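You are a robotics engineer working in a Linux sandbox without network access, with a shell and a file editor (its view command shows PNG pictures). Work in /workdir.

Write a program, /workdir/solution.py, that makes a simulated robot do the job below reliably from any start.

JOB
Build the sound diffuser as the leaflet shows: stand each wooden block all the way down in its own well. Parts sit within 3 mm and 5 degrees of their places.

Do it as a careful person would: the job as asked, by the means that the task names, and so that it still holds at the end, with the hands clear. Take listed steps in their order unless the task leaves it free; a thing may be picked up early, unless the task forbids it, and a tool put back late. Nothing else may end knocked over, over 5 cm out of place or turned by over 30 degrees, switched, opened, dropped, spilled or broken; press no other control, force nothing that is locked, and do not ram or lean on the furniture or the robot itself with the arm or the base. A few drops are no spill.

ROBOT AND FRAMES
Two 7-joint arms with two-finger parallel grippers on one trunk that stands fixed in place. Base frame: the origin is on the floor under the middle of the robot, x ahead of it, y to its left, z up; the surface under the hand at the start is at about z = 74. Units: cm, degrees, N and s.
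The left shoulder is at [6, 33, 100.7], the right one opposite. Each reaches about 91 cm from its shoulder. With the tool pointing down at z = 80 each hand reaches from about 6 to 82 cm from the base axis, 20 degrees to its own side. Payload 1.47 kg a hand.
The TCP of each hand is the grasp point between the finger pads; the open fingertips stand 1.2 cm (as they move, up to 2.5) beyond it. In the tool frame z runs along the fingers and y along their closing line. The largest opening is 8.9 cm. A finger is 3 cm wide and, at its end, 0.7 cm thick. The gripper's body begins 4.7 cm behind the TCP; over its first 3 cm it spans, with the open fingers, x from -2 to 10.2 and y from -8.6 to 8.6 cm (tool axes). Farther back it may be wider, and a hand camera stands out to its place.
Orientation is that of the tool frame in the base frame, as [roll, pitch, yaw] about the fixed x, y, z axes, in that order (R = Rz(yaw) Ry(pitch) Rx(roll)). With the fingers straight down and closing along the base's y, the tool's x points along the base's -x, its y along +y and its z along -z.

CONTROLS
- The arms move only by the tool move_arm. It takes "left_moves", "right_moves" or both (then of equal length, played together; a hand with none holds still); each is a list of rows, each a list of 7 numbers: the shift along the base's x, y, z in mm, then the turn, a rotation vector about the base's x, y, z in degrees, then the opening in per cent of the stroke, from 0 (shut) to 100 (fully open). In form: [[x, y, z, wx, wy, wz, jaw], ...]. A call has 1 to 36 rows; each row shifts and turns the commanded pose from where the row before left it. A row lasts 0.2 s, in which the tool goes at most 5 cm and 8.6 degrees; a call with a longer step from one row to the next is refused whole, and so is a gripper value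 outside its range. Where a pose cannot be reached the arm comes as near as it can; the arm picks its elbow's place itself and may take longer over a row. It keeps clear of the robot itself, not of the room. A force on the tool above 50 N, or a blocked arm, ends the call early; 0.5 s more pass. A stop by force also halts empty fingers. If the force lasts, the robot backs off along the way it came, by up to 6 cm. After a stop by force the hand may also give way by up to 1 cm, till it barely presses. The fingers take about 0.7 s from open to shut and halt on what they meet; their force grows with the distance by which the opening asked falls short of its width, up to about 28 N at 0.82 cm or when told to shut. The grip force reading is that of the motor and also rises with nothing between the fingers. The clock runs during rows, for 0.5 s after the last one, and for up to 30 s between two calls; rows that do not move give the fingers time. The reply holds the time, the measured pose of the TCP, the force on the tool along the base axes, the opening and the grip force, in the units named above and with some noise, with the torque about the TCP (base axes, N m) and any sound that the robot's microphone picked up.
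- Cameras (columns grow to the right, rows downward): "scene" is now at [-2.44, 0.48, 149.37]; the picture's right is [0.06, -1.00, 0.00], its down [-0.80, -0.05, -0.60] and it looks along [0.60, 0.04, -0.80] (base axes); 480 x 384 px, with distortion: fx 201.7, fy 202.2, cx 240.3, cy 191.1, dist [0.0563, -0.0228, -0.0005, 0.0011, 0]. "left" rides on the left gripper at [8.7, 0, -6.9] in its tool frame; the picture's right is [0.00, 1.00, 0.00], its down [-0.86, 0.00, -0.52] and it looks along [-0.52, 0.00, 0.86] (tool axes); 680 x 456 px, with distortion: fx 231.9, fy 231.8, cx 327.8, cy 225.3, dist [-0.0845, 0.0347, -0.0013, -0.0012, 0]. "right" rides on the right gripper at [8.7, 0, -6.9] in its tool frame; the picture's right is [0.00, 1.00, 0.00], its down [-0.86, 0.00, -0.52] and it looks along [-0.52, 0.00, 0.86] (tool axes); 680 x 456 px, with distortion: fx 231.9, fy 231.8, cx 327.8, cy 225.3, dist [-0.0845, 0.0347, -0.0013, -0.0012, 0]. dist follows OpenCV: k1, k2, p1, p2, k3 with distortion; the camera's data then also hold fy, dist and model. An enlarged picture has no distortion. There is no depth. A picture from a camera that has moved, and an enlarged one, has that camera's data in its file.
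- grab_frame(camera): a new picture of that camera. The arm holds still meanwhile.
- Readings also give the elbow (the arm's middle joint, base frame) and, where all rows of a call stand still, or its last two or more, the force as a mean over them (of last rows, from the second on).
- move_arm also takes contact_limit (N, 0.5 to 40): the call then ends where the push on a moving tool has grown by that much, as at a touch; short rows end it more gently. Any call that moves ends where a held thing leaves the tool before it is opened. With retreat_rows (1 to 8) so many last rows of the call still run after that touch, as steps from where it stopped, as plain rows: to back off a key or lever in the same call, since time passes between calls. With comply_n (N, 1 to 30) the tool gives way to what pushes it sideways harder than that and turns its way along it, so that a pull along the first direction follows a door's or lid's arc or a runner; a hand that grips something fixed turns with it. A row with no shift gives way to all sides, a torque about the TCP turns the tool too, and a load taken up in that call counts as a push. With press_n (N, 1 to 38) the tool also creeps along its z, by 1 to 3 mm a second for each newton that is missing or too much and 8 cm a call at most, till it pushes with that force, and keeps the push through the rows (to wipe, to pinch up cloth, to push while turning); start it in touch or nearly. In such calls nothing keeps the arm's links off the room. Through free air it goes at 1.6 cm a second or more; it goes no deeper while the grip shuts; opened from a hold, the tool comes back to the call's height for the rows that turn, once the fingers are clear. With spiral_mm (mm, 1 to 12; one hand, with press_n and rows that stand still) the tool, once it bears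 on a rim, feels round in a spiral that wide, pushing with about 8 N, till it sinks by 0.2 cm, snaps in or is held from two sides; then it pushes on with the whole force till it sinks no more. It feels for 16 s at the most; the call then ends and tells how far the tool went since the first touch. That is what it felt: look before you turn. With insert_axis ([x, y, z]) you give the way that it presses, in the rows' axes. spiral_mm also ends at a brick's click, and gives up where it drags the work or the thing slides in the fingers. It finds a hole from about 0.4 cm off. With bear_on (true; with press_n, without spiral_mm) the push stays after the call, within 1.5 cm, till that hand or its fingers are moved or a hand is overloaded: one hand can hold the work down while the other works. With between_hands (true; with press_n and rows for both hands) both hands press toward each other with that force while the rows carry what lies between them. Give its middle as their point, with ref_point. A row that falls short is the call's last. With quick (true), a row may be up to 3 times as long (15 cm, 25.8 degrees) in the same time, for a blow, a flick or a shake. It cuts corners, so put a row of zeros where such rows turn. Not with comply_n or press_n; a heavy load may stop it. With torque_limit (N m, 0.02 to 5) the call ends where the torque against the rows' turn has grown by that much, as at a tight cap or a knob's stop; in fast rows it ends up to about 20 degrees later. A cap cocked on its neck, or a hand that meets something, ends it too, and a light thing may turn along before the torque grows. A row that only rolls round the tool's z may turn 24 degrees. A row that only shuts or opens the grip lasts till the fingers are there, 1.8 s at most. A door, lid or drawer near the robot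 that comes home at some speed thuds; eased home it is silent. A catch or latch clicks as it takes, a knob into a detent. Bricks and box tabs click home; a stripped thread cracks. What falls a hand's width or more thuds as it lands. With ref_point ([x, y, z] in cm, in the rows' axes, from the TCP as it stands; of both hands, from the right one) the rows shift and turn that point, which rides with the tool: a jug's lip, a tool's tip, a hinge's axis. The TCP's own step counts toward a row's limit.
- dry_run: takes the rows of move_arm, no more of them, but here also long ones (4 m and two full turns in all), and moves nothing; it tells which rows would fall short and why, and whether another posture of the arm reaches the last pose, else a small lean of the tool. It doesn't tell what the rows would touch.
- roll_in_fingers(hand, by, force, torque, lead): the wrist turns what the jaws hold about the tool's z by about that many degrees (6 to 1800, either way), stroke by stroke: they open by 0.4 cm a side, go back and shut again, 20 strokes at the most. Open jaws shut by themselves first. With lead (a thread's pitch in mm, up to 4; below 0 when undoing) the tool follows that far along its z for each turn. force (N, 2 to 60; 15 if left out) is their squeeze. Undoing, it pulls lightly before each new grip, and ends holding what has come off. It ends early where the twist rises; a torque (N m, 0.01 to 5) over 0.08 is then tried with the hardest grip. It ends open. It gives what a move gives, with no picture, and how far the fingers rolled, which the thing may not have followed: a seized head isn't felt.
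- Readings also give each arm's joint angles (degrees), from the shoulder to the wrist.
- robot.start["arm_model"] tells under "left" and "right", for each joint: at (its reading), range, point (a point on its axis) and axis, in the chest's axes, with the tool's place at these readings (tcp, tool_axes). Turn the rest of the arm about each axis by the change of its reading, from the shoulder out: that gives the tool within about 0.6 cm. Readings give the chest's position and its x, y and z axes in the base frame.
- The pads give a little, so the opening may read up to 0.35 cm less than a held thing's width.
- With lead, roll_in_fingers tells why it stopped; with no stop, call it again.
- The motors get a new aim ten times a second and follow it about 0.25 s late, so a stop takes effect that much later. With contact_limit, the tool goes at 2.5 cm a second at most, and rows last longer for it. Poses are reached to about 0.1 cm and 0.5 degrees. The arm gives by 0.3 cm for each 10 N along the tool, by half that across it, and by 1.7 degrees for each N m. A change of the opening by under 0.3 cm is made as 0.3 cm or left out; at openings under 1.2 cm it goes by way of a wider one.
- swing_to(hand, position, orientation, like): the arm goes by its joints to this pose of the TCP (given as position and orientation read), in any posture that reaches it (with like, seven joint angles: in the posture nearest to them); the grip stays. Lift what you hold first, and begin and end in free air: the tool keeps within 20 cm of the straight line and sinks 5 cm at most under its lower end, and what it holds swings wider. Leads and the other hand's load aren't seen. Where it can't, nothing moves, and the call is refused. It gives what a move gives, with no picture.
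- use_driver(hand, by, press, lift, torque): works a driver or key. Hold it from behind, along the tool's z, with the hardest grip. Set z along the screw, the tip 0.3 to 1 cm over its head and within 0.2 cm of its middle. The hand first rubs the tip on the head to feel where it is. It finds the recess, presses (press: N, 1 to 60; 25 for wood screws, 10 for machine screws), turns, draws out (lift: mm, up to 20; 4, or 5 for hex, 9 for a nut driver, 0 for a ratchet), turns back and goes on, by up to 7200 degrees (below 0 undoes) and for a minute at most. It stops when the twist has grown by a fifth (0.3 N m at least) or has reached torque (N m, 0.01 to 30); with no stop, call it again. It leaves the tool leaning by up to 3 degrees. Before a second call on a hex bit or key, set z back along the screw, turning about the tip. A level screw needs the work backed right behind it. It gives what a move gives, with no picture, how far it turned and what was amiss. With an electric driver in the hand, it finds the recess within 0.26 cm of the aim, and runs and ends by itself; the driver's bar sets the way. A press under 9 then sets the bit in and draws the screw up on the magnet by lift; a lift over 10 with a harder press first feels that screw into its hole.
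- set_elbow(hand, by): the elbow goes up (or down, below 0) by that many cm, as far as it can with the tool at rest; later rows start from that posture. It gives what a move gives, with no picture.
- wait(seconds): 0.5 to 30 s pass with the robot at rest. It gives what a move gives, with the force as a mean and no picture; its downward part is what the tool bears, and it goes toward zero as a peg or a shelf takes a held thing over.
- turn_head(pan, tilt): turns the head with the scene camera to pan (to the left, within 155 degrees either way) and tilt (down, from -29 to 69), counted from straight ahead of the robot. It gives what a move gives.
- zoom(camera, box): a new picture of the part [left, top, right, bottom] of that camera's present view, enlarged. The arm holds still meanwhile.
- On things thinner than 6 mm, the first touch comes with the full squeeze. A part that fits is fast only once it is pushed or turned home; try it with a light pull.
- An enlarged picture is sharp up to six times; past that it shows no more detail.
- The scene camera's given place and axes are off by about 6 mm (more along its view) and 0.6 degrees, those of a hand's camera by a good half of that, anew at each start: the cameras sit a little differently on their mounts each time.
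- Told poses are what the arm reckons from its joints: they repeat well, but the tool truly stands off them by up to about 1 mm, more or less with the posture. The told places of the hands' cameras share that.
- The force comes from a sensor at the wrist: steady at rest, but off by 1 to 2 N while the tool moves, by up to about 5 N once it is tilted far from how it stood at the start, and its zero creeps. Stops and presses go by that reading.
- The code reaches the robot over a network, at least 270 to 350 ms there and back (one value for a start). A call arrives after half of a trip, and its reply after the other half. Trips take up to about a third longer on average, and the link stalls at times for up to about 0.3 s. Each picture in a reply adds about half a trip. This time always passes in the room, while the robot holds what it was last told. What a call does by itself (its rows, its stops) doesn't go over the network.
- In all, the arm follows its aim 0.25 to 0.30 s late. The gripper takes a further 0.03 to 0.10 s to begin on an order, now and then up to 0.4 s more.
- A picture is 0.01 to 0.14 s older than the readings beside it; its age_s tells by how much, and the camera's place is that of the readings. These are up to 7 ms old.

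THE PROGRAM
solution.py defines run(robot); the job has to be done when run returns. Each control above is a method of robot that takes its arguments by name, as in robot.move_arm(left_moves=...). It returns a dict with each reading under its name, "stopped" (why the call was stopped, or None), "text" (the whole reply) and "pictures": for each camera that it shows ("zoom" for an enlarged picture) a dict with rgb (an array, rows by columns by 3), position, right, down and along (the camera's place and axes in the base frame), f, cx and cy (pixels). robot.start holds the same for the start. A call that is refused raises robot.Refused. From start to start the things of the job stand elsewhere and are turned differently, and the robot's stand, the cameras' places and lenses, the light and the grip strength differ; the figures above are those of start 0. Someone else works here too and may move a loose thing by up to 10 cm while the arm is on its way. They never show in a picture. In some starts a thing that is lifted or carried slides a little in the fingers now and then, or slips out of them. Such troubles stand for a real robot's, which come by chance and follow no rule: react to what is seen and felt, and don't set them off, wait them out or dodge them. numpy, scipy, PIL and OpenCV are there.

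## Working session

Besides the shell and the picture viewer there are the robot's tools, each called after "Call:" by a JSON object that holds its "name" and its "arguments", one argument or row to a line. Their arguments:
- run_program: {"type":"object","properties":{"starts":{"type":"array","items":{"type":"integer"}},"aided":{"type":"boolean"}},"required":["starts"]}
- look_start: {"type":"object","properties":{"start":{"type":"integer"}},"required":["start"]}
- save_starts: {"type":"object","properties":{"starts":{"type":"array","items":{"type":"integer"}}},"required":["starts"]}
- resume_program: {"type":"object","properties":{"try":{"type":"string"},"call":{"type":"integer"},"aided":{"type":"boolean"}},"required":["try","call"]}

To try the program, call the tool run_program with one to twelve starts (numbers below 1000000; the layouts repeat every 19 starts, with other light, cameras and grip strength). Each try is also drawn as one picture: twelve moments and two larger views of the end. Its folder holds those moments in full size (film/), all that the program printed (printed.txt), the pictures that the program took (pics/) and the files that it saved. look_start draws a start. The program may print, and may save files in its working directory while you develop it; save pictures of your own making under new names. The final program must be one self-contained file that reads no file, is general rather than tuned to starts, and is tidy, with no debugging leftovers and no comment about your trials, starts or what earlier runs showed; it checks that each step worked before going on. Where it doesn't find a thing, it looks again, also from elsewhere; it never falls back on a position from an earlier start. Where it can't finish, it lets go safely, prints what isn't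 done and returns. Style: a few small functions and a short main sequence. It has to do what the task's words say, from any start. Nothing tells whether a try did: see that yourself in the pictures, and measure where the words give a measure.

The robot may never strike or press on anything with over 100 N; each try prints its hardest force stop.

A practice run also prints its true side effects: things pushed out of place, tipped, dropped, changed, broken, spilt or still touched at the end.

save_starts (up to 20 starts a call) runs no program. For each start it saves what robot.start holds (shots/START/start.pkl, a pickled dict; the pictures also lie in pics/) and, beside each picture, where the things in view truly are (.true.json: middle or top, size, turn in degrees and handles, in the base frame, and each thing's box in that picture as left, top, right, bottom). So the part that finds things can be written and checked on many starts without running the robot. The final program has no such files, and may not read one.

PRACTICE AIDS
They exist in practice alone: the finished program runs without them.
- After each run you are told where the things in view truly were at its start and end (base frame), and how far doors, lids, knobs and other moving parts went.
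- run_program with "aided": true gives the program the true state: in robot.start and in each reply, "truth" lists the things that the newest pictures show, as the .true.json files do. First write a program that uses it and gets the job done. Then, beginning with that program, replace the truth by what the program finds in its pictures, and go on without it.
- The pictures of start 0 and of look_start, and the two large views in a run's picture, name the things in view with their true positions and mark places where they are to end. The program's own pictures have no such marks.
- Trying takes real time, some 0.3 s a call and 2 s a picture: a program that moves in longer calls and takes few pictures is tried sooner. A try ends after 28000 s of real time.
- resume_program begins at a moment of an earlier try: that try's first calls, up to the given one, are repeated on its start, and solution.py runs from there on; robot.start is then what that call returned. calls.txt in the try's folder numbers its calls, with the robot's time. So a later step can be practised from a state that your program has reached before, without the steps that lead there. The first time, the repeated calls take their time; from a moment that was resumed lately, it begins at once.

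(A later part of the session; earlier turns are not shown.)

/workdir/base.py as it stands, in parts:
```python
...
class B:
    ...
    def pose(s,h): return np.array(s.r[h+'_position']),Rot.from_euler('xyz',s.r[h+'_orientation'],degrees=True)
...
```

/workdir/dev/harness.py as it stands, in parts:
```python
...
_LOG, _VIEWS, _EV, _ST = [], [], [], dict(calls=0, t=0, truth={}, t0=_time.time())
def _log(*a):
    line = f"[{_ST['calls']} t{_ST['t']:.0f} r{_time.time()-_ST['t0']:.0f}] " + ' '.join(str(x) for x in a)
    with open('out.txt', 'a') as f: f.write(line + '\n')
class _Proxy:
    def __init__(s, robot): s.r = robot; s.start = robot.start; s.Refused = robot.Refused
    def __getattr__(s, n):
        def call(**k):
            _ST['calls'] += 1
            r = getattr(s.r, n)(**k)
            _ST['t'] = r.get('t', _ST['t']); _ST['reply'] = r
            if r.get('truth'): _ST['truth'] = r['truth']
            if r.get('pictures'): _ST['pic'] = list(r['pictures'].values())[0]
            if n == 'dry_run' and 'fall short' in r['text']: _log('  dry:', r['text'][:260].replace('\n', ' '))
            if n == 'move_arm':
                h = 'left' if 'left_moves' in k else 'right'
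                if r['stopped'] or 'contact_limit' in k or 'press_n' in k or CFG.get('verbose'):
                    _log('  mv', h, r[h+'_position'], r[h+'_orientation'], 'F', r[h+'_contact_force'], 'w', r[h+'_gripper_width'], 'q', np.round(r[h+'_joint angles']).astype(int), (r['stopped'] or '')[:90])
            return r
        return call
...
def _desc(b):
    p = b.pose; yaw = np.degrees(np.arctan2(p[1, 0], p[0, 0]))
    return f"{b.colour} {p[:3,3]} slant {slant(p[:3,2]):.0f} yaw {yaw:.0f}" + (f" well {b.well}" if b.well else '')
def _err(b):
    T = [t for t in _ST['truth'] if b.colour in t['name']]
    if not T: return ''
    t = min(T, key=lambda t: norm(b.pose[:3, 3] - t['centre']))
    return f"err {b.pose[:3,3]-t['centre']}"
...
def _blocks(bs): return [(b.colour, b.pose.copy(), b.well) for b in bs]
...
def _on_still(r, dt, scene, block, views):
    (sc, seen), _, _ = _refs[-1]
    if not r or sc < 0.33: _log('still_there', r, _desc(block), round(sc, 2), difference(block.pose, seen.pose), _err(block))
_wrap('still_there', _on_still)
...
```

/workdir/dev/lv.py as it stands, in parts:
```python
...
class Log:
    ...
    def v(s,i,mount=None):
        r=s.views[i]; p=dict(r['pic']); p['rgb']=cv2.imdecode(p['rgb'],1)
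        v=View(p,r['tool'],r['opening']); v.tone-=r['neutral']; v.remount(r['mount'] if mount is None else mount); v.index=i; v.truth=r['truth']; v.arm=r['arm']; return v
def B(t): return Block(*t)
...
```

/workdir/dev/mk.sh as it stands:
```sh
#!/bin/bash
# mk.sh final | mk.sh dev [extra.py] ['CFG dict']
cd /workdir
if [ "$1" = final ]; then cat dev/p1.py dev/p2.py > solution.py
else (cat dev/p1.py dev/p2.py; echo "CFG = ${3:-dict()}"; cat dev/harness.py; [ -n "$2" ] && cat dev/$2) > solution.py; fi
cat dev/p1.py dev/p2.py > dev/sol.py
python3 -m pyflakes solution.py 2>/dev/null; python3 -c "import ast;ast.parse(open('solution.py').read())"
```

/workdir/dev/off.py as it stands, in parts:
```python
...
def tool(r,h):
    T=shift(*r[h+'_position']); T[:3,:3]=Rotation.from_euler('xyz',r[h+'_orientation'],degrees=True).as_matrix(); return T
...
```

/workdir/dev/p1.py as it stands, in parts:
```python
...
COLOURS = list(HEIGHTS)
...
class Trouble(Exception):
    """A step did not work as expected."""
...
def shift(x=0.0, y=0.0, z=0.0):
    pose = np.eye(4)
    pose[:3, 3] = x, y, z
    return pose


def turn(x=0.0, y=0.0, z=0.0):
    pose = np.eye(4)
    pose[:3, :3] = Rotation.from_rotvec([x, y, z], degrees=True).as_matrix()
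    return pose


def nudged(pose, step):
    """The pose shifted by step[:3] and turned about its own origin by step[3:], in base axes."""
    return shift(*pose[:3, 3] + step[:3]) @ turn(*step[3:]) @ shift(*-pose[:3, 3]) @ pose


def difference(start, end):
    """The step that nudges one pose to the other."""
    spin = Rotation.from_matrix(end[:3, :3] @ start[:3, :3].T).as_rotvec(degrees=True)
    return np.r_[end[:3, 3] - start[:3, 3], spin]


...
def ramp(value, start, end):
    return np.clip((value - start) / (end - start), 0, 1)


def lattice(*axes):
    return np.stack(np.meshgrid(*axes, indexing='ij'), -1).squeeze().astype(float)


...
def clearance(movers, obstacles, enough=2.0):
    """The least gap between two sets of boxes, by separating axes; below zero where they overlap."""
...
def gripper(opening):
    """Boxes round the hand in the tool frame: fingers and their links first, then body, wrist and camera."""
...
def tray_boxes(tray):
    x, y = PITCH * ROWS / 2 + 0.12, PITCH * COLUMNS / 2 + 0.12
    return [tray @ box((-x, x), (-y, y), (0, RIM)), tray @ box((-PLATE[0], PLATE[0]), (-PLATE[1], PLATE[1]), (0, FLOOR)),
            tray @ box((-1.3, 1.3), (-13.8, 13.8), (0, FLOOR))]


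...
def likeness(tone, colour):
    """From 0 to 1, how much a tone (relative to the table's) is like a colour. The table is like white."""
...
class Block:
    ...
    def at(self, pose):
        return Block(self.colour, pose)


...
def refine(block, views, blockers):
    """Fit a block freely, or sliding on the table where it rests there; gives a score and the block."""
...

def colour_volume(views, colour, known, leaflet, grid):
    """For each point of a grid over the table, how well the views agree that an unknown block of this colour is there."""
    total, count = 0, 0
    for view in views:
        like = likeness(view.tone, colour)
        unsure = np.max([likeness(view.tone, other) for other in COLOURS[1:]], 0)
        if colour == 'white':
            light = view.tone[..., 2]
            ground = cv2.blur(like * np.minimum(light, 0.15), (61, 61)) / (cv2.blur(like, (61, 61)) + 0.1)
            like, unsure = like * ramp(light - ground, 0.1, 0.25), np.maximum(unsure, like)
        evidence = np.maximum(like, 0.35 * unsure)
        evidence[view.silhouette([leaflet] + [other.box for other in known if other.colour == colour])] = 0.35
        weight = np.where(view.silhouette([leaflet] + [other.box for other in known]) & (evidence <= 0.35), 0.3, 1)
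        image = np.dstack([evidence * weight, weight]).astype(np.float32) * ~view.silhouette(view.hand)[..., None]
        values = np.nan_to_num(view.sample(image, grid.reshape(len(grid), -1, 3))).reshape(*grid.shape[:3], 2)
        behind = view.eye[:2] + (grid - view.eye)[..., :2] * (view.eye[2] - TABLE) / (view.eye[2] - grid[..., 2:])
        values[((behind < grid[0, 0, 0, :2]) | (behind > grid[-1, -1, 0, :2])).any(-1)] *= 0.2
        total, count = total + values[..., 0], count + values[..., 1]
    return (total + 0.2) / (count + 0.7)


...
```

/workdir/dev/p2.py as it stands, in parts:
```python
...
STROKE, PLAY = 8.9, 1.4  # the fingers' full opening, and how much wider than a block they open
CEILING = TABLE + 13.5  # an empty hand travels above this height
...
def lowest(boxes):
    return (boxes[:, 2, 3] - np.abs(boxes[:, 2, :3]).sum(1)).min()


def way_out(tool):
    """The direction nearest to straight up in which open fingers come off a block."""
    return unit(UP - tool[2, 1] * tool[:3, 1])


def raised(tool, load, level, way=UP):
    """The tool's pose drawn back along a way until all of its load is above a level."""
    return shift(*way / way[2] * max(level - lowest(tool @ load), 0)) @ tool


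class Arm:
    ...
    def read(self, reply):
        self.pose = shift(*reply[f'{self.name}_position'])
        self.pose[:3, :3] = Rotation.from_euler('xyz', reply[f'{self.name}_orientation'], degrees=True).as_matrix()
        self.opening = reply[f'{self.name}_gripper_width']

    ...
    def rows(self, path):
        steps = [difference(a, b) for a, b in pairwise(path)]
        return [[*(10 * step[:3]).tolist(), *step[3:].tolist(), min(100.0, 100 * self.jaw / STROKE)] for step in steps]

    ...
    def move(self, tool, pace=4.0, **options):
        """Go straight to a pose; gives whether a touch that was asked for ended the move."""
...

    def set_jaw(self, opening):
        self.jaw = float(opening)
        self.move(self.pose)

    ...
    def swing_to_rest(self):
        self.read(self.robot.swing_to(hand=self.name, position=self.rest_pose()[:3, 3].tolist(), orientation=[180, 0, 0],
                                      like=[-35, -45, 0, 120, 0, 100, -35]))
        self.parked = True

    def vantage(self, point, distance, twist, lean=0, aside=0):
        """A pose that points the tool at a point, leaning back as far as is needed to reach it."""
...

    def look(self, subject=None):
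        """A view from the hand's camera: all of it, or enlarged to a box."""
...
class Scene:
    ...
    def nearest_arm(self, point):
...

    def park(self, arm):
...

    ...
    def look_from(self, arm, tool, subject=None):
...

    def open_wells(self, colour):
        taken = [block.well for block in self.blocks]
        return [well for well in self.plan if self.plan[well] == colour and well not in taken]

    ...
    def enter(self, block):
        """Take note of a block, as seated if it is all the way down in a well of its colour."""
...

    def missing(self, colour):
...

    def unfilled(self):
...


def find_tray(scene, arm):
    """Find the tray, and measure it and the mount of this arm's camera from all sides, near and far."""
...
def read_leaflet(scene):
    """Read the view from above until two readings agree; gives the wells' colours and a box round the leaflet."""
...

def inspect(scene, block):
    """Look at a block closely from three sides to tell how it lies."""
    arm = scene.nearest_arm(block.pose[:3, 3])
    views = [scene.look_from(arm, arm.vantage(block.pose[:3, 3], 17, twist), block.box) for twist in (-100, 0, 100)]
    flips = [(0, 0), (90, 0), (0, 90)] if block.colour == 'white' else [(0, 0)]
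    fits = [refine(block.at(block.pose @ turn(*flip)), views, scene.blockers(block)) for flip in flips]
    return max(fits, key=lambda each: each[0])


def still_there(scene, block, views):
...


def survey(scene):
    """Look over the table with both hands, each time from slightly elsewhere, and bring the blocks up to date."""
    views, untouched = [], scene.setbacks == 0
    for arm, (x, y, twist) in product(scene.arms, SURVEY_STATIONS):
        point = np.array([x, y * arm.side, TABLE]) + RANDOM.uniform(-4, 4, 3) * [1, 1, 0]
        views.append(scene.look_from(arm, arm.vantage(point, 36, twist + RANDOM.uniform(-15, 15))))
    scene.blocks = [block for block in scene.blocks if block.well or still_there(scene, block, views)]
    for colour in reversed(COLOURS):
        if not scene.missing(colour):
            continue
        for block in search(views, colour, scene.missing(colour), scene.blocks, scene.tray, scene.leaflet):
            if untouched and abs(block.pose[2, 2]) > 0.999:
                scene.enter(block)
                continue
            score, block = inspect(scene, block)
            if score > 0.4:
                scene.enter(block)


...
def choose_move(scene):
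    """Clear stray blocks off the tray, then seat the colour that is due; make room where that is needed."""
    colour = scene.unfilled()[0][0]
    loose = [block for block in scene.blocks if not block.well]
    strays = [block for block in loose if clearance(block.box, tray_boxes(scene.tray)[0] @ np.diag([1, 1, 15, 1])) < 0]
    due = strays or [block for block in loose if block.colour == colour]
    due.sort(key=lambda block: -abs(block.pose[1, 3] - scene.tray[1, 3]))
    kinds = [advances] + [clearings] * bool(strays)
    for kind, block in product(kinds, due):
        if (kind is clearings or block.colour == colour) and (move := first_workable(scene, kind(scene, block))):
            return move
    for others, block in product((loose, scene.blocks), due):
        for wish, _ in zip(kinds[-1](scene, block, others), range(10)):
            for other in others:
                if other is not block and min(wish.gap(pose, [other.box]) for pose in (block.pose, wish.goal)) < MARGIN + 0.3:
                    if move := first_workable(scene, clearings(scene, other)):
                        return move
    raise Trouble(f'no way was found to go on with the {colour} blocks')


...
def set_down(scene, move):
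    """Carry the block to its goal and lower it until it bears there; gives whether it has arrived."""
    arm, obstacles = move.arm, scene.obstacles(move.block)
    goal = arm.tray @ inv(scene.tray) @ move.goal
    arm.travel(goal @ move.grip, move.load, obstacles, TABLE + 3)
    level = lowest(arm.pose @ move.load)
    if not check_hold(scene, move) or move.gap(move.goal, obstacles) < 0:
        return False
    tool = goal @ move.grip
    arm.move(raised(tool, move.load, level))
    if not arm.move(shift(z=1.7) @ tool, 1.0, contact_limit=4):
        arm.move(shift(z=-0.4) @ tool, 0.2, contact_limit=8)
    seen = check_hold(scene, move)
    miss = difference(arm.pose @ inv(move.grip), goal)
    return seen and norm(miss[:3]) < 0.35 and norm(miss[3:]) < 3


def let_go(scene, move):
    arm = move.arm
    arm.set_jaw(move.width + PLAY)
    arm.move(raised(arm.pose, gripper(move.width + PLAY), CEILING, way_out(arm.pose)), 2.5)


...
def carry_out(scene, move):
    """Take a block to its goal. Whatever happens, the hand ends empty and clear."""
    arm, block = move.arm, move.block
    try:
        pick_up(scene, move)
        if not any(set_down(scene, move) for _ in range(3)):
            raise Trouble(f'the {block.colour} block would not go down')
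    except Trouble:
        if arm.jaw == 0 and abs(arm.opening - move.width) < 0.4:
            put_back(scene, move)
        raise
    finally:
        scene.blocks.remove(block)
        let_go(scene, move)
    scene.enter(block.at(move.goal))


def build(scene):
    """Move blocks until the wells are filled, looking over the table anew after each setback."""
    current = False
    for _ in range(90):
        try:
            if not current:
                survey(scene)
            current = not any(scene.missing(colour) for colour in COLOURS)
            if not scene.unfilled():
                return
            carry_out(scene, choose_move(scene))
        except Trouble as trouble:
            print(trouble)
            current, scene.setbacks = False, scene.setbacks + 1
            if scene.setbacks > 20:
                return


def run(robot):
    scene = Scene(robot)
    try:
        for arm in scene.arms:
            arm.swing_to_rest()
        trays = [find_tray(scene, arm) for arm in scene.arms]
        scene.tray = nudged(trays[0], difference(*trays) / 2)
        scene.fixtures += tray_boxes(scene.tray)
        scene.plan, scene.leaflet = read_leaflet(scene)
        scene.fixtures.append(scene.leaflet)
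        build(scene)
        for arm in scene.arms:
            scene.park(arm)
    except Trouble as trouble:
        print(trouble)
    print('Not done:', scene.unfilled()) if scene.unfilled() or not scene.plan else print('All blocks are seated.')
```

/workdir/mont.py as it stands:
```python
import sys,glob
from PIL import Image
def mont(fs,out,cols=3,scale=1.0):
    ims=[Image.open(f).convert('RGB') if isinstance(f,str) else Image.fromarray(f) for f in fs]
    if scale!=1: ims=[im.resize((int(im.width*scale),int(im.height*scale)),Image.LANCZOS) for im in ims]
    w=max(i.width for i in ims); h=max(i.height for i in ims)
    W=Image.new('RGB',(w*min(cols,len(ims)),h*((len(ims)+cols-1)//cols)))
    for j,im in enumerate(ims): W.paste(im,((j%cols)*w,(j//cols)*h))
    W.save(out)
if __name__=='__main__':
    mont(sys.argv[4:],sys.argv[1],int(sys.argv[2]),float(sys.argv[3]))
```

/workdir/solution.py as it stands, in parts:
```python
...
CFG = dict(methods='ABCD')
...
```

View /tmp/m.png

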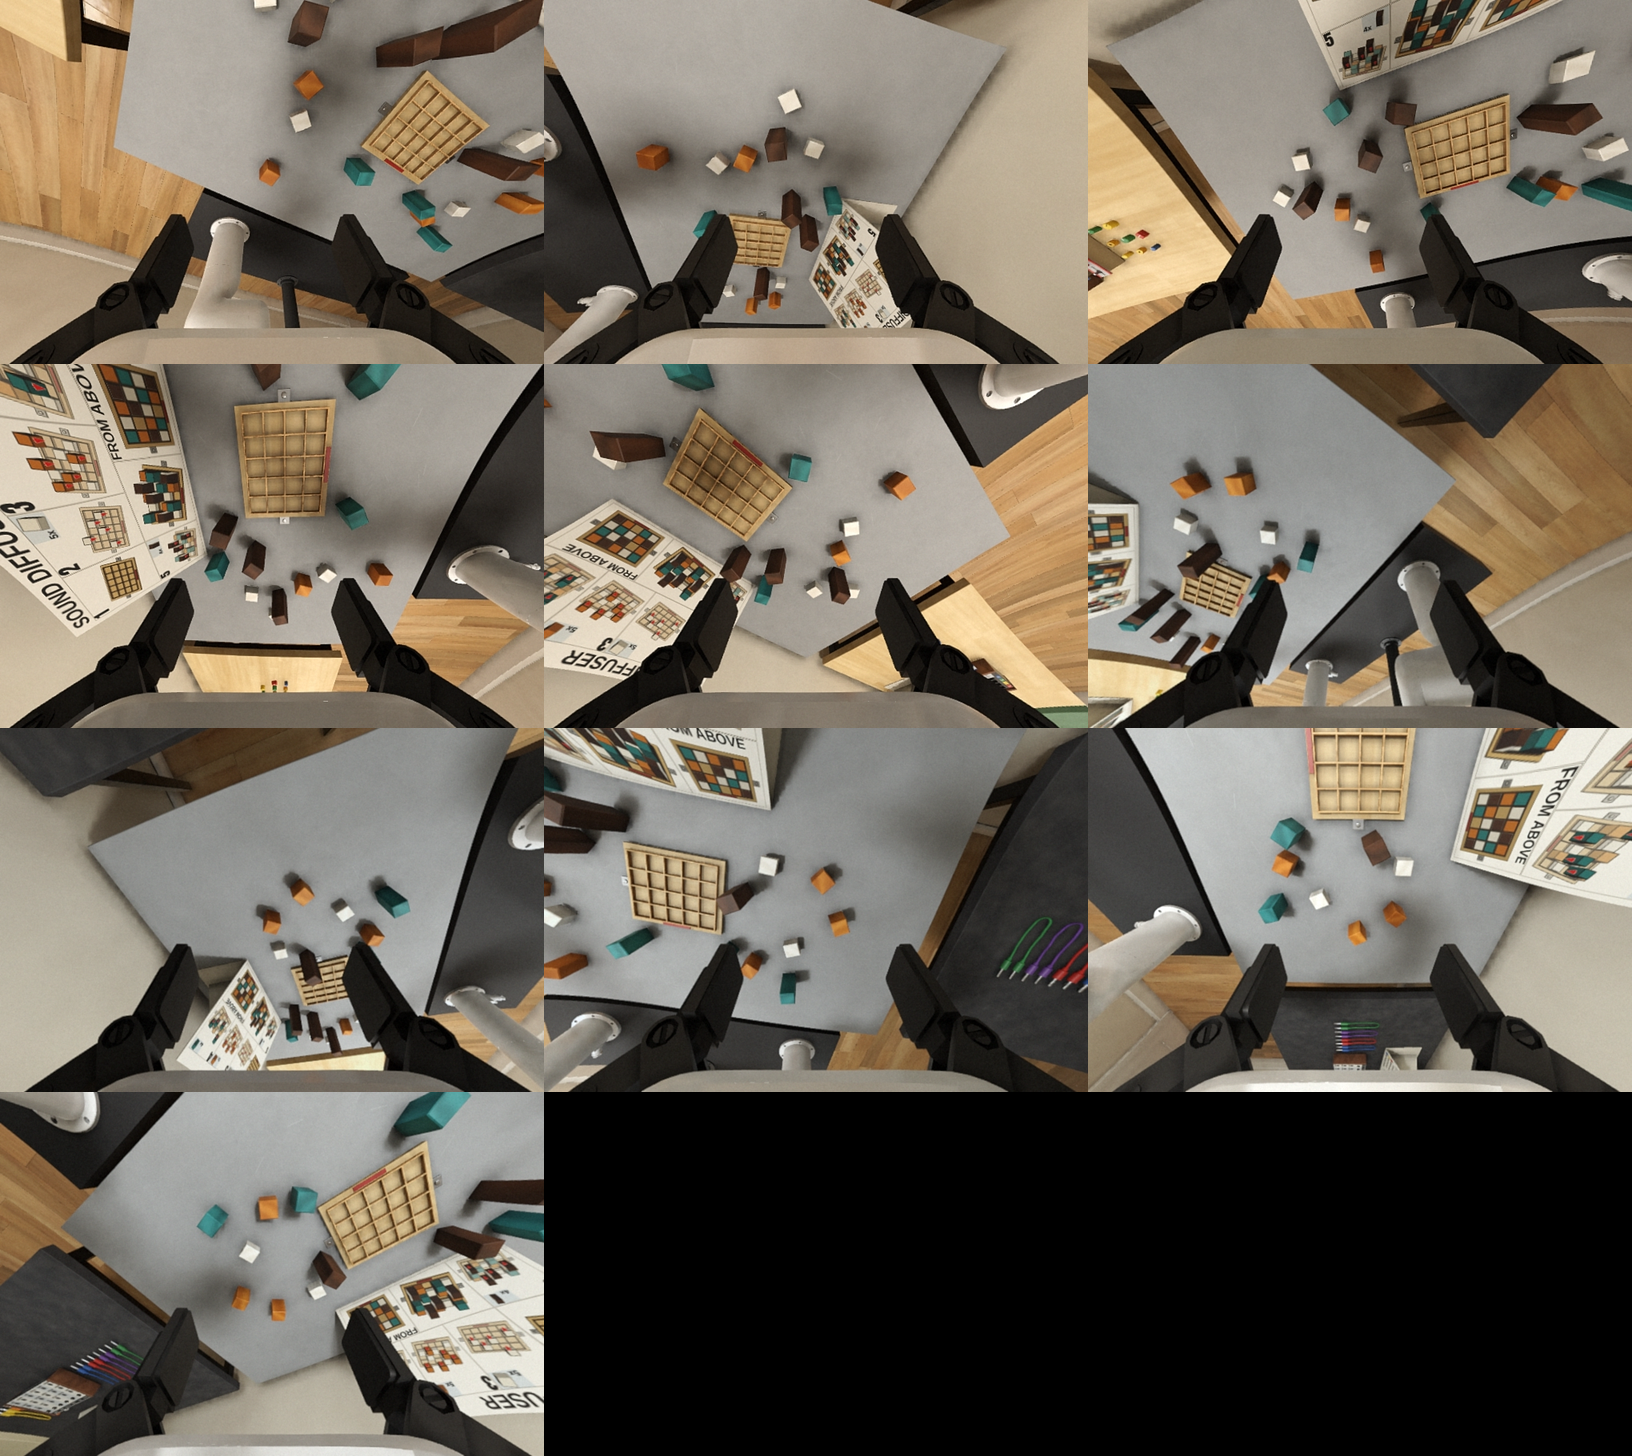

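```bash
cd /workdir && cat > /tmp/s.py <<'E'
import sys,time; sys.path.insert(0,'/workdir/dev')
from lv import *
L=Log('010_start0')
ev=[e for e in L.events if e[0]=='search' and e[2]=='white']
voxel=.6; tray=L.tray
grid = tray[:3, 3] + lattice(np.arange(-42, 42, voxel), np.arange(-64, 64, voxel), np.arange(-voxel, 17, voxel))
for e in ev[:2]:
    V=[L.v(i) for i in e[1]]; known=[B(t) for t in e[4]]
    t0=time.time(); volume=colour_volume(V,'white',known,L.leaflet,grid); volume[...,0]=0
    seeds = ndimage.uniform_filter(volume, (5, 5, 3)); out=[]
    for k in range(14):
        s=grid.reshape(-1,3)[seeds.argmax()]; out.append((s.round(0).astype(int).tolist(),round(float(seeds.max()),2))); seeds[norm((grid-s)[...,:2],axis=-1)<4]=0
    print(round(time.time()-t0,1),out)
    b=Block('white',shift(60.6,51.3,75.5)@turn(z=-55))
    print(refine(b,V,[k.box for k in known]+tray_boxes(tray))[0])
e=ev[0];V=[L.v(i) for i in e[1]]
ims=[]
for view in V[:6]:
    like=likeness(view.tone,'white'); light=view.tone[...,2]
    ground = cv2.blur(like * np.minimum(light, 0.15), (61, 61)) / (cv2.blur(like, (61, 61)) + 0.1)
    ims.append(np.dstack([like*ramp(light-ground,.1,.25)*255,like*100,like*100]).astype(np.uint8))
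mont(ims,'/tmp/m.png',3,0.8)
E
python3 /tmp/s.py
```

```text
1.9 [([48, -24, 76], 0.9), ([68, -15, 76], 0.9), ([46, 34, 76], 0.87), ([68, 42, 77], 0.85), ([21, -8, 75], 0.79), ([21, 42, 75], 0.78), ([21, 4, 75], 0.78), ([21, 0, 75], 0.76), ([23, 7, 77], 0.75), ([21, 38, 75], 0.75), ([21, 46, 75], 0.75), ([21, -12, 75], 0.75), ([23, -4, 77], 0.73), ([24, 2, 79], 0.71)]
0.6053319898721528
1.7 [([21, 4, 75], 0.84), ([21, 0, 76], 0.82), ([20, -5, 75], 0.81), ([20, -12, 75], 0.8), ([23, 7, 76], 0.79), ([25, -2, 79], 0.76), ([22, -8, 76], 0.75), ([25, 2, 79], 0.75), ([60, 51, 77], 0.75), ([21, 45, 75], 0.75), ([53, 39, 83], 0.72), ([20, -22, 75], 0.72), ([21, 40, 75], 0.71), ([20, -16, 75], 0.7)]
0.6300964781598576
```

View /tmp/m.png

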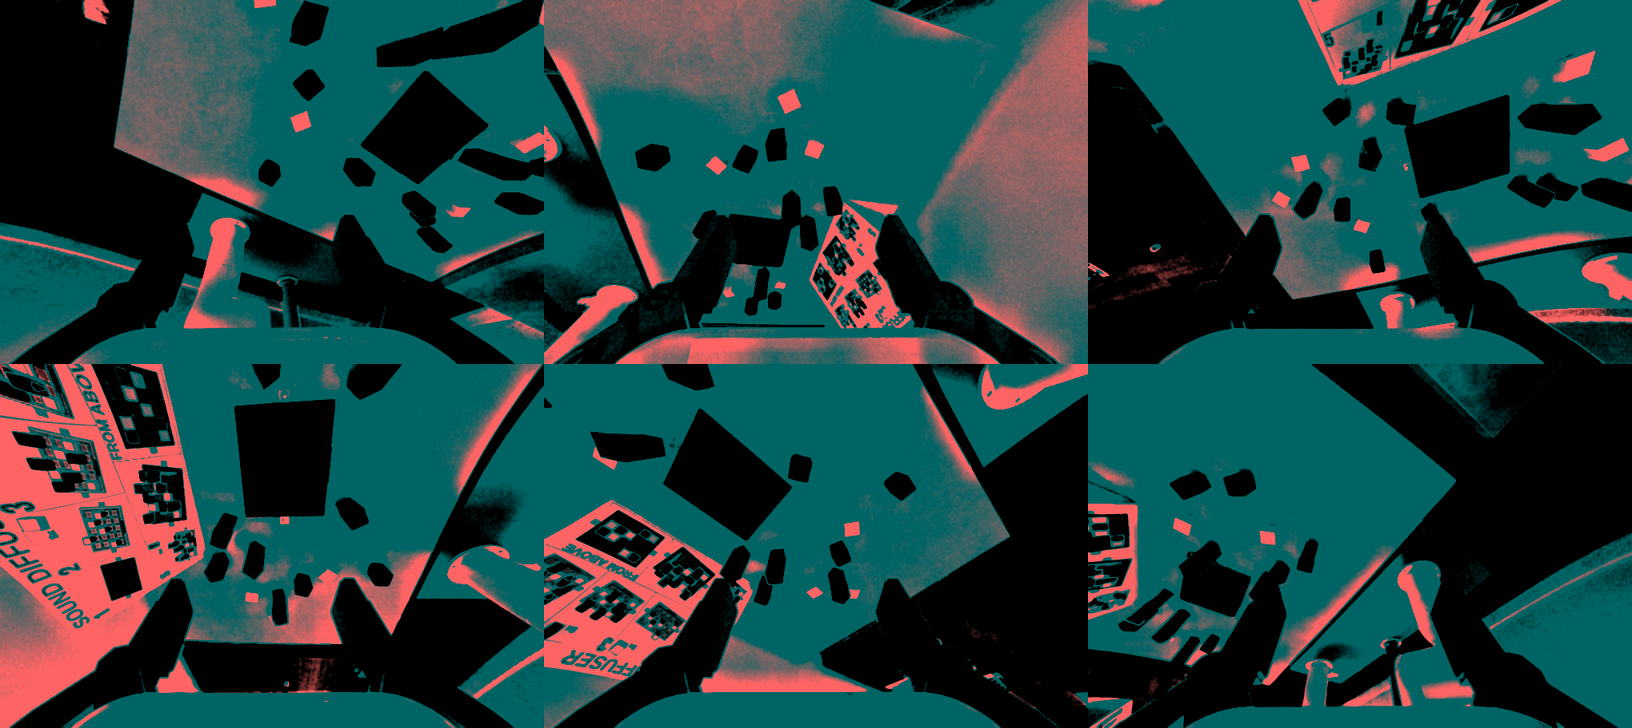

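```bash
cd /workdir && ls -ld --time-style=full-iso runs/008_start2*/log.pkl | cut -c30-; cat > /tmp/s.py <<'E'
import sys,time; sys.path.insert(0,'/workdir/dev')
from lv import *
L=Log('010_start0')
ev=[e for e in L.events if e[0]=='search' and e[2]=='white']
e=ev[0];V=[L.v(i) for i in e[1]]
ims=[]
for view in V[:9]:
    like=likeness(view.tone,'white'); light=view.tone[...,2]
    k=np.ones((41,41))
    opened=cv2.dilate(cv2.erode(np.where(like>.5,cv2.blur(light,(5,5)),0.3).astype(np.float32),k),k)
    opened=cv2.morphologyEx(np.where(like>.5,np.maximum(cv2.blur(light,(3,3)),-.15),0).astype(np.float32),cv2.MORPH_OPEN,k)
    ground = cv2.blur(like * np.minimum(light, 0.15), (61, 61)) / (cv2.blur(like, (61, 61)) + 0.1)
    ims.append(np.dstack([like*ramp(light-opened,.1,.25)*255,like*100,like*ramp(light-np.maximum(opened,ground),.1,.25)*255]).astype(np.uint8))
mont(ims,'/tmp/m.png',3,0.8)
E
python3 /tmp/s.py
```

```text
5832 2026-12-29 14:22:36.379114631 +0000 runs/008_start20/log.pkl
5626 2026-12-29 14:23:03.563115777 +0000 runs/008_start21/log.pkl
5736 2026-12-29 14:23:03.615115779 +0000 runs/008_start22/log.pkl
3573 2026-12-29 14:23:02.155115718 +0000 runs/008_start23/log.pkl
3769 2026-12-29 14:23:05.835115873 +0000 runs/008_start24/log.pkl
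6051 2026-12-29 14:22:54.199115382 +0000 runs/008_start25/log.pkl
3584 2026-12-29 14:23:21.087116516 +0000 runs/008_start26/log.pkl
7245 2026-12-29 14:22:37.927114696 +0000 runs/008_start27/log.pkl
5842 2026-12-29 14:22:47.235115089 +0000 runs/008_start28/log.pkl
3664 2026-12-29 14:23:33.103117023 +0000 runs/008_start29/log.pkl
```

View /tmp/m.png

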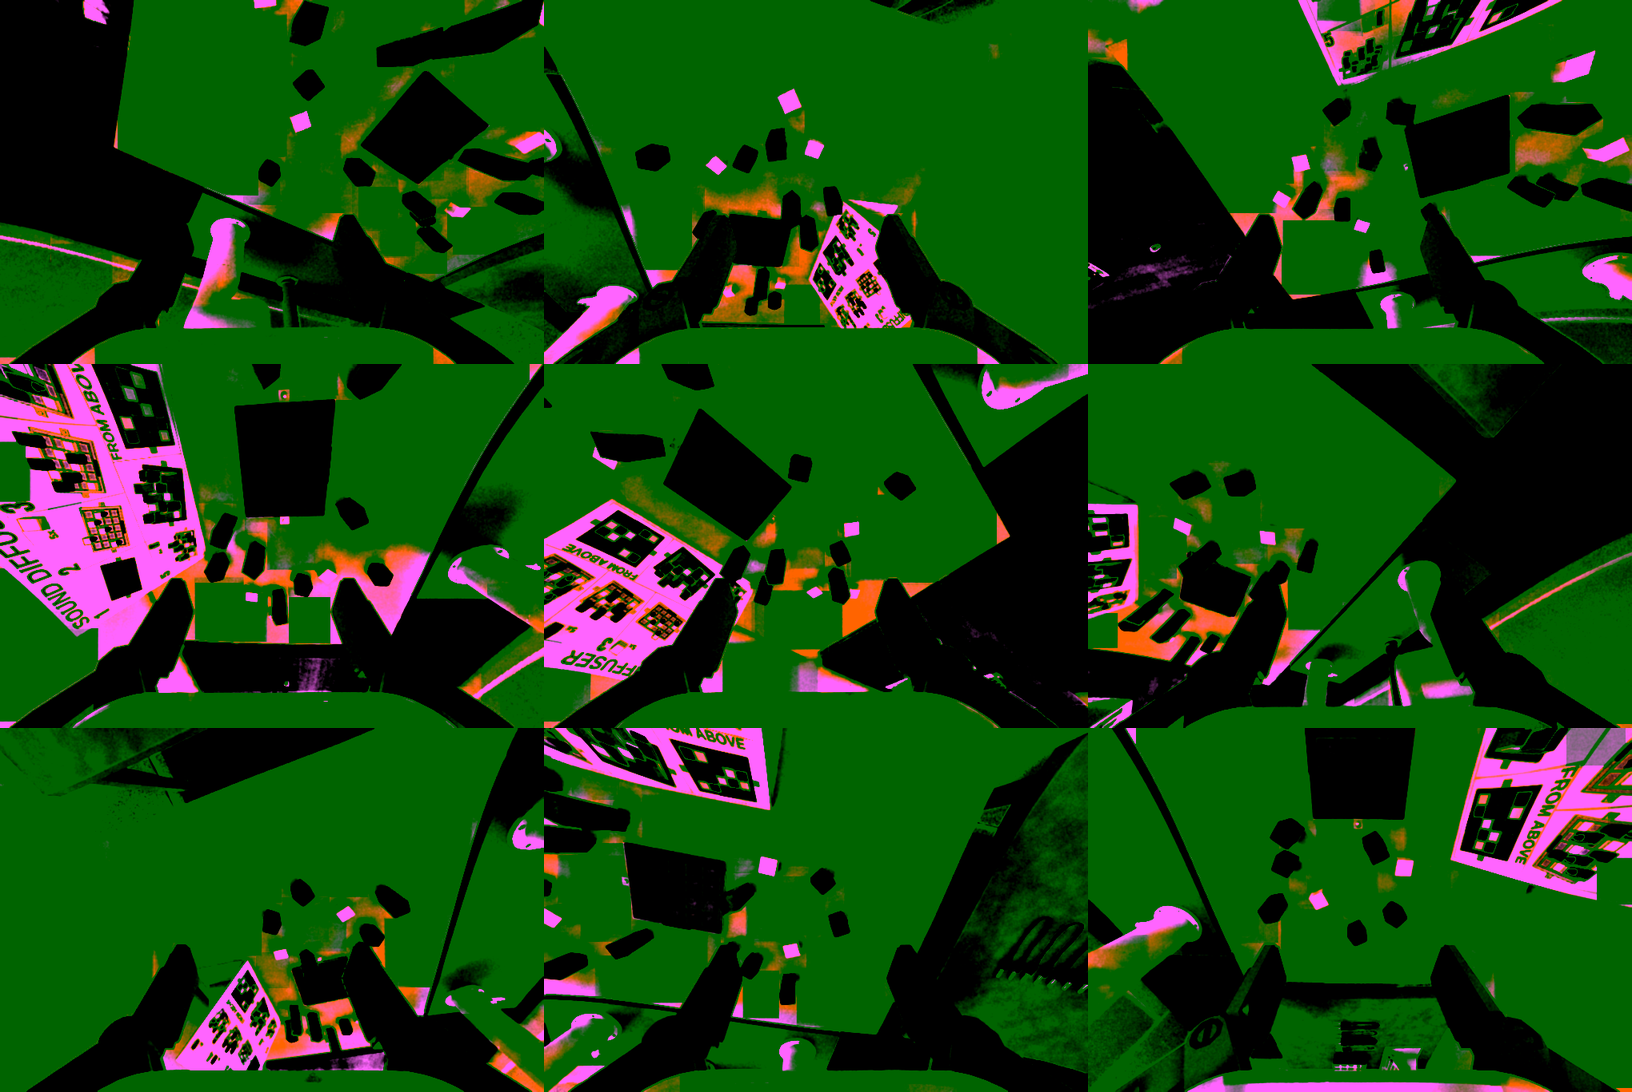

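```bash
cd /workdir && cat > /tmp/s.py <<'E'
import sys,time; sys.path.insert(0,'/workdir/dev')
from lv import *
L=Log('010_start0')
ev=[e for e in L.events if e[0]=='search' and e[2]=='white']
e=ev[0];V=[L.v(i) for i in e[1]]
ims=[]
for view in V[:9]:
    like=likeness(view.tone,'white'); light=view.tone[...,2]
    bare=like*ramp(light,-.6,-.3); ground=0.1
    for _ in range(2):
        ground=cv2.blur(bare*np.clip(light,ground-.25,ground+.12),(61,61))/(cv2.blur(bare,(61,61))+1e-3)
    ims.append(np.dstack([like*ramp(light-ground,.1,.25)*255,like*100,like*100]).astype(np.uint8))
mont(ims,'/tmp/m.png',3,0.8)
E
python3 /tmp/s.py
```

```text
(no output)
```

View /tmp/m.png

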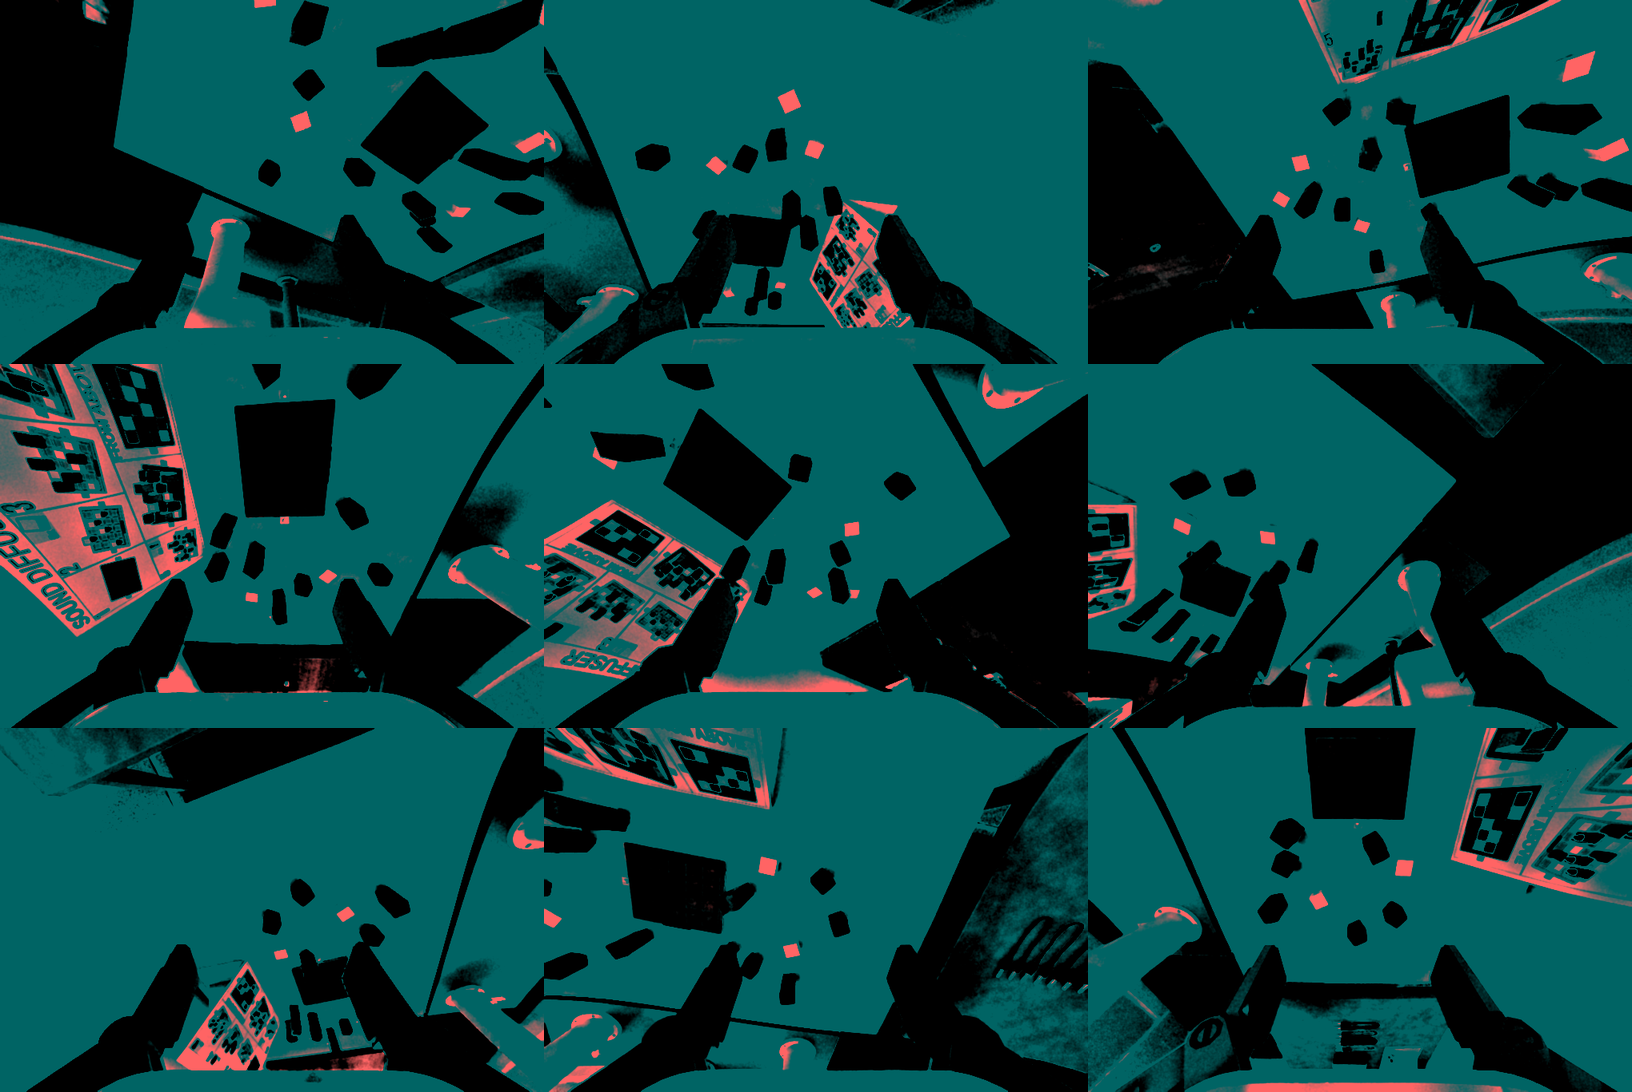

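```bash
cd /workdir && python3 - <<'E'
import re
p=open('dev/p1.py').read()
old=p[p.index("def colour_volume("):p.index("        evidence = np.maximum(like, 0.35 * unsure)")]
new='''def brighter_than_table(tone):
    """From 0 to 1, how much each pixel outshines the bare table around it."""
    light, ground = tone[..., 2], 0.1
    bare = likeness(tone, 'white') * ramp(light, -0.6, -0.3)
    for _ in range(2):
        ground = cv2.blur(bare * np.clip(light, ground - 0.25, ground + 0.12), (61, 61)) / (cv2.blur(bare, (61, 61)) + 1e-3)
    return ramp(light - ground, 0.1, 0.25)


def colour_volume(views, colour, known, leaflet, grid):
    """For each point of a grid over the table, how well the views agree that an unknown block of this colour is there."""
    total, count = 0, 0
    for view in views:
        like = likeness(view.tone, colour)
        unsure = np.max([likeness(view.tone, other) for other in COLOURS[1:]], 0)
        if colour == 'white':
            like, unsure = like * brighter_than_table(view.tone), np.maximum(unsure, like)
'''
p=p.replace(old,new); open('dev/p1.py','w').write(p)
E
dev/mk.sh dev; cat > /tmp/s.py <<'E'
import sys,time; sys.path.insert(0,'/workdir/dev')
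from lv import *
L=Log('010_start0')
ev=[e for e in L.events if e[0]=='search' and e[2]=='white']
voxel=.6; tray=L.tray
grid = tray[:3, 3] + lattice(np.arange(-42, 42, voxel), np.arange(-64, 64, voxel), np.arange(-voxel, 17, voxel))
for e in ev:
    V=[L.v(i) for i in e[1]]; known=[B(t) for t in e[4]]
    t0=time.time(); volume=colour_volume(V,'white',known,L.leaflet,grid); volume[...,0]=0
    seeds = ndimage.uniform_filter(volume, (5, 5, 3)); out=[]
    for k in range(e[3]+4):
        s=grid.reshape(-1,3)[seeds.argmax()]; out.append((s.round(0).astype(int).tolist(),round(float(seeds.max()),2))); seeds[norm((grid-s)[...,:2],axis=-1)<4]=0
    print(e[3],out)
E
python3 /tmp/s.py
```

```text
5 [([48, -24, 76], 0.89), ([68, -15, 77], 0.89), ([46, 34, 76], 0.87), ([68, 42, 77], 0.84), ([60, 51, 76], 0.7), ([50, -20, 79], 0.54), ([48, -28, 75], 0.53), ([68, -11, 79], 0.49), ([69, -20, 75], 0.48)]
1 [([60, 51, 77], 0.74), ([62, 48, 81], 0.45), ([22, 64, 75], 0.44), ([24, 60, 76], 0.43), ([56, 51, 88], 0.42)]
2 [([49, -24, 77], 0.87), ([60, 51, 77], 0.76), ([36, 31, 85], 0.53), ([35, 37, 84], 0.52), ([50, -20, 79], 0.5), ([44, -21, 90], 0.49)]
2 [([44, -28, 76], 0.88), ([60, 52, 76], 0.75), ([44, -32, 75], 0.55), ([45, -24, 79], 0.52), ([45, -20, 81], 0.5), ([46, -15, 83], 0.5)]
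1 [([60, 51, 77], 0.73), ([35, 32, 85], 0.5), ([22, 62, 75], 0.49), ([62, 48, 81], 0.48), ([26, 64, 75], 0.48)]
1 [([60, 51, 77], 0.77), ([65, 63, 75], 0.5), ([64, 58, 76], 0.5), ([64, 49, 79], 0.49), ([56, 44, 81], 0.49)]
1 [([60, 51, 77], 0.75), ([62, 55, 75], 0.45), ([62, 48, 82], 0.45), ([16, 31, 82], 0.43), ([65, 44, 89], 0.43)]
```

```bash
cd /workdir && python3 - <<'E'
p=open('dev/p2.py').read()
def sub(a,b):
    global p
    assert p.count(a)==1,(p.count(a),a); p=p.replace(a,b)
sub('''    def set_jaw(self, opening):''','''    def press(self, **options):
        """Push the held block straight down, lightly."""
        self.read(self.robot.move_arm(**{f'{self.name}_moves': self.rows([self.pose] * 13)}, press_n=10, insert_axis=[0, 0, -1], **options))

    def set_jaw(self, opening):''')
sub('''def inspect(scene, block):
    """Look at a block closely from three sides to tell how it lies."""
    arm = scene.nearest_arm(block.pose[:3, 3])
    views = [scene.look_from(arm, arm.vantage(block.pose[:3, 3], 17, twist), block.box) for twist in (-100, 0, 100)]
    flips''','''def close_views(scene, block):
    arm = scene.nearest_arm(block.pose[:3, 3])
    return [scene.look_from(arm, arm.vantage(block.pose[:3, 3], 17, twist), block.box) for twist in (-100, 0, 100)]


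def inspect(scene, block):
    """Look at a block closely from three sides to tell how it lies."""
    views = close_views(scene, block)
    flips''')
sub('''    scene.blocks = [block for block in scene.blocks if block.well or still_there(scene, block, views)]
''','''    scene.blocks = [block for block in scene.blocks
                    if still_there(scene, block, views) or still_there(scene, block, close_views(scene, block))]
''')
sub('''        arm.move(shift(z=-0.4) @ tool, 0.2, contact_limit=8)
''','''        arm.move(shift(z=-0.4) @ tool, 0.2, contact_limit=8)
        for feel in ({'comply_n': 1.5}, {'spiral_mm': 4}):
            if 0.2 < arm.pose[2, 3] - tool[2, 3] < 1.3 and scene.over_tray(move.block.at(move.goal)):
                arm.press(**feel)
''')
sub('''    def open_wells(self, colour):''','''    def over_tray(self, block):
        return clearance(block.box, tray_boxes(self.tray)[0] @ np.diag([1, 1, 15, 1])) < 0

    def open_wells(self, colour):''')
sub('''    strays = [block for block in loose if clearance(block.box, tray_boxes(scene.tray)[0] @ np.diag([1, 1, 15, 1])) < 0]
''','''    strays = [block for block in loose if scene.over_tray(block)]
''')
sub('''    scene.enter(block.at(move.goal))
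''','''    block = block.at(move.goal)
    if not still_there(scene, block, [arm.look(block.box)]):
        raise Trouble(f'the {block.colour} block did not stay where it was put')
    scene.enter(block)
''')
a=p.index('def build(scene):'); 
p=p[:a]+'''def build(scene):
    """Fill the wells, looking over the table first, after each setback and at the end."""
    while scene.setbacks < 20:
        try:
            for _ in range(3):
                survey(scene)
                if not any(scene.missing(colour) for colour in COLOURS):
                    break
            if not scene.unfilled():
                return
            for _ in range(2 * len(scene.plan)):
                if scene.unfilled():
                    carry_out(scene, choose_move(scene))
        except Trouble as trouble:
            print(trouble)
        scene.setbacks += 1


def run(robot):
    scene = Scene(robot)
    try:
        for arm in scene.arms:
            arm.swing_to_rest()
        trays = [find_tray(scene, arm) for arm in scene.arms]
        scene.tray = nudged(trays[0], difference(*trays) / 2)
        scene.fixtures += tray_boxes(scene.tray)
        scene.plan, scene.leaflet = read_leaflet(scene)
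        scene.fixtures.append(scene.leaflet)
        build(scene)
        for arm in scene.arms:
            scene.park(arm)
    except Trouble as trouble:
        print(trouble)
    if scene.plan and not scene.unfilled():
        print('All blocks are seated.')
    else:
        print('Not done:', scene.unfilled() or 'no block is seated')
'''
open('dev/p2.py','w').write(p)

h=open('dev/harness.py').read()
h=h.replace("""    if not r or sc < 0.33: _log('still_there', r, _desc(block), round(sc, 2), difference(block.pose, seen.pose), _err(block))""",
"""    if not r or sc < 0.4 or len(views) < 4: _log('  still_there', r, _desc(block), round(sc, 2), difference(block.pose, seen.pose), _err(block), 'v', views[0].index, len(views))
    _EV.append(('still', [v.index for v in views], _blocks([block]), _blocks([b for b in scene.blocks if b is not block]), r, sc))""")
h=h.replace("""            r = getattr(s.r, n)(**k)
""","""            r = _forced(s.r, k) if n == 'move_arm' else None
            r = r or getattr(s.r, n)(**k)
""")
h=h.replace("class _Proxy:","""_RNG = np.random.default_rng(int(_time.time() * 1e6) % 2**31)
def _forced(robot, k):
    h = 'left' if 'left_moves' in k else 'right'; rows = k[h + '_moves']
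    if not CFG.get('drop') or len(k) > 1 or rows[0][6] != 0 or np.abs(np.array(rows)[:, :3].sum(0)).max() < 20: return None
    if _ST.get('drops', 0) >= CFG.get('drops', 6) or _RNG.random() > CFG['drop']: return None
    n = int(_RNG.integers(1, len(rows)))
    if CFG.get('late') and _RNG.random() < .6: n = max(n, len(rows) - 2 - int(_RNG.integers(0, 3)))
    _ST['drops'] = _ST.get('drops', 0) + 1
    r = robot.move_arm(**{h + '_moves': rows[:n - 1] + [rows[n - 1][:6] + [60]] + [[0] * 6 + [60]] * 3}); _ST['calls'] += 2
    robot.move_arm(**{h + '_moves': [[0, 0, 30, 0, 0, 0, 60]] * 2})
    r = robot.move_arm(**{h + '_moves': [[0] * 7] * 5})
    r['stopped'] = f'FORCED drop in row {n} of {len(rows)}'; return r
class _Proxy:""")
open('dev/harness.py','w').write(h)
E
dev/mk.sh dev
```

```text
(no output)
```

```bash
cd /workdir && python3 - <<'E'
p=open('dev/p2.py').read()
a='''    arm = move.arm
    arm.set_jaw(move.width + PLAY)
    arm.move(raised(arm.pose, gripper(move.width + PLAY), CEILING, way_out(arm.pose)), 2.5)
'''
b='''    arm, hand = move.arm, gripper(move.width + PLAY)
    arm.set_jaw(move.width + PLAY)
    arm.move(raised(arm.pose, hand, max(CEILING, lowest(arm.pose @ hand) + 5), way_out(arm.pose)), 2.5)
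'''
assert a in p
open('dev/p2.py','w').write(p.replace(a,b))
E
dev/mk.sh dev
```

```text
(no output)
```

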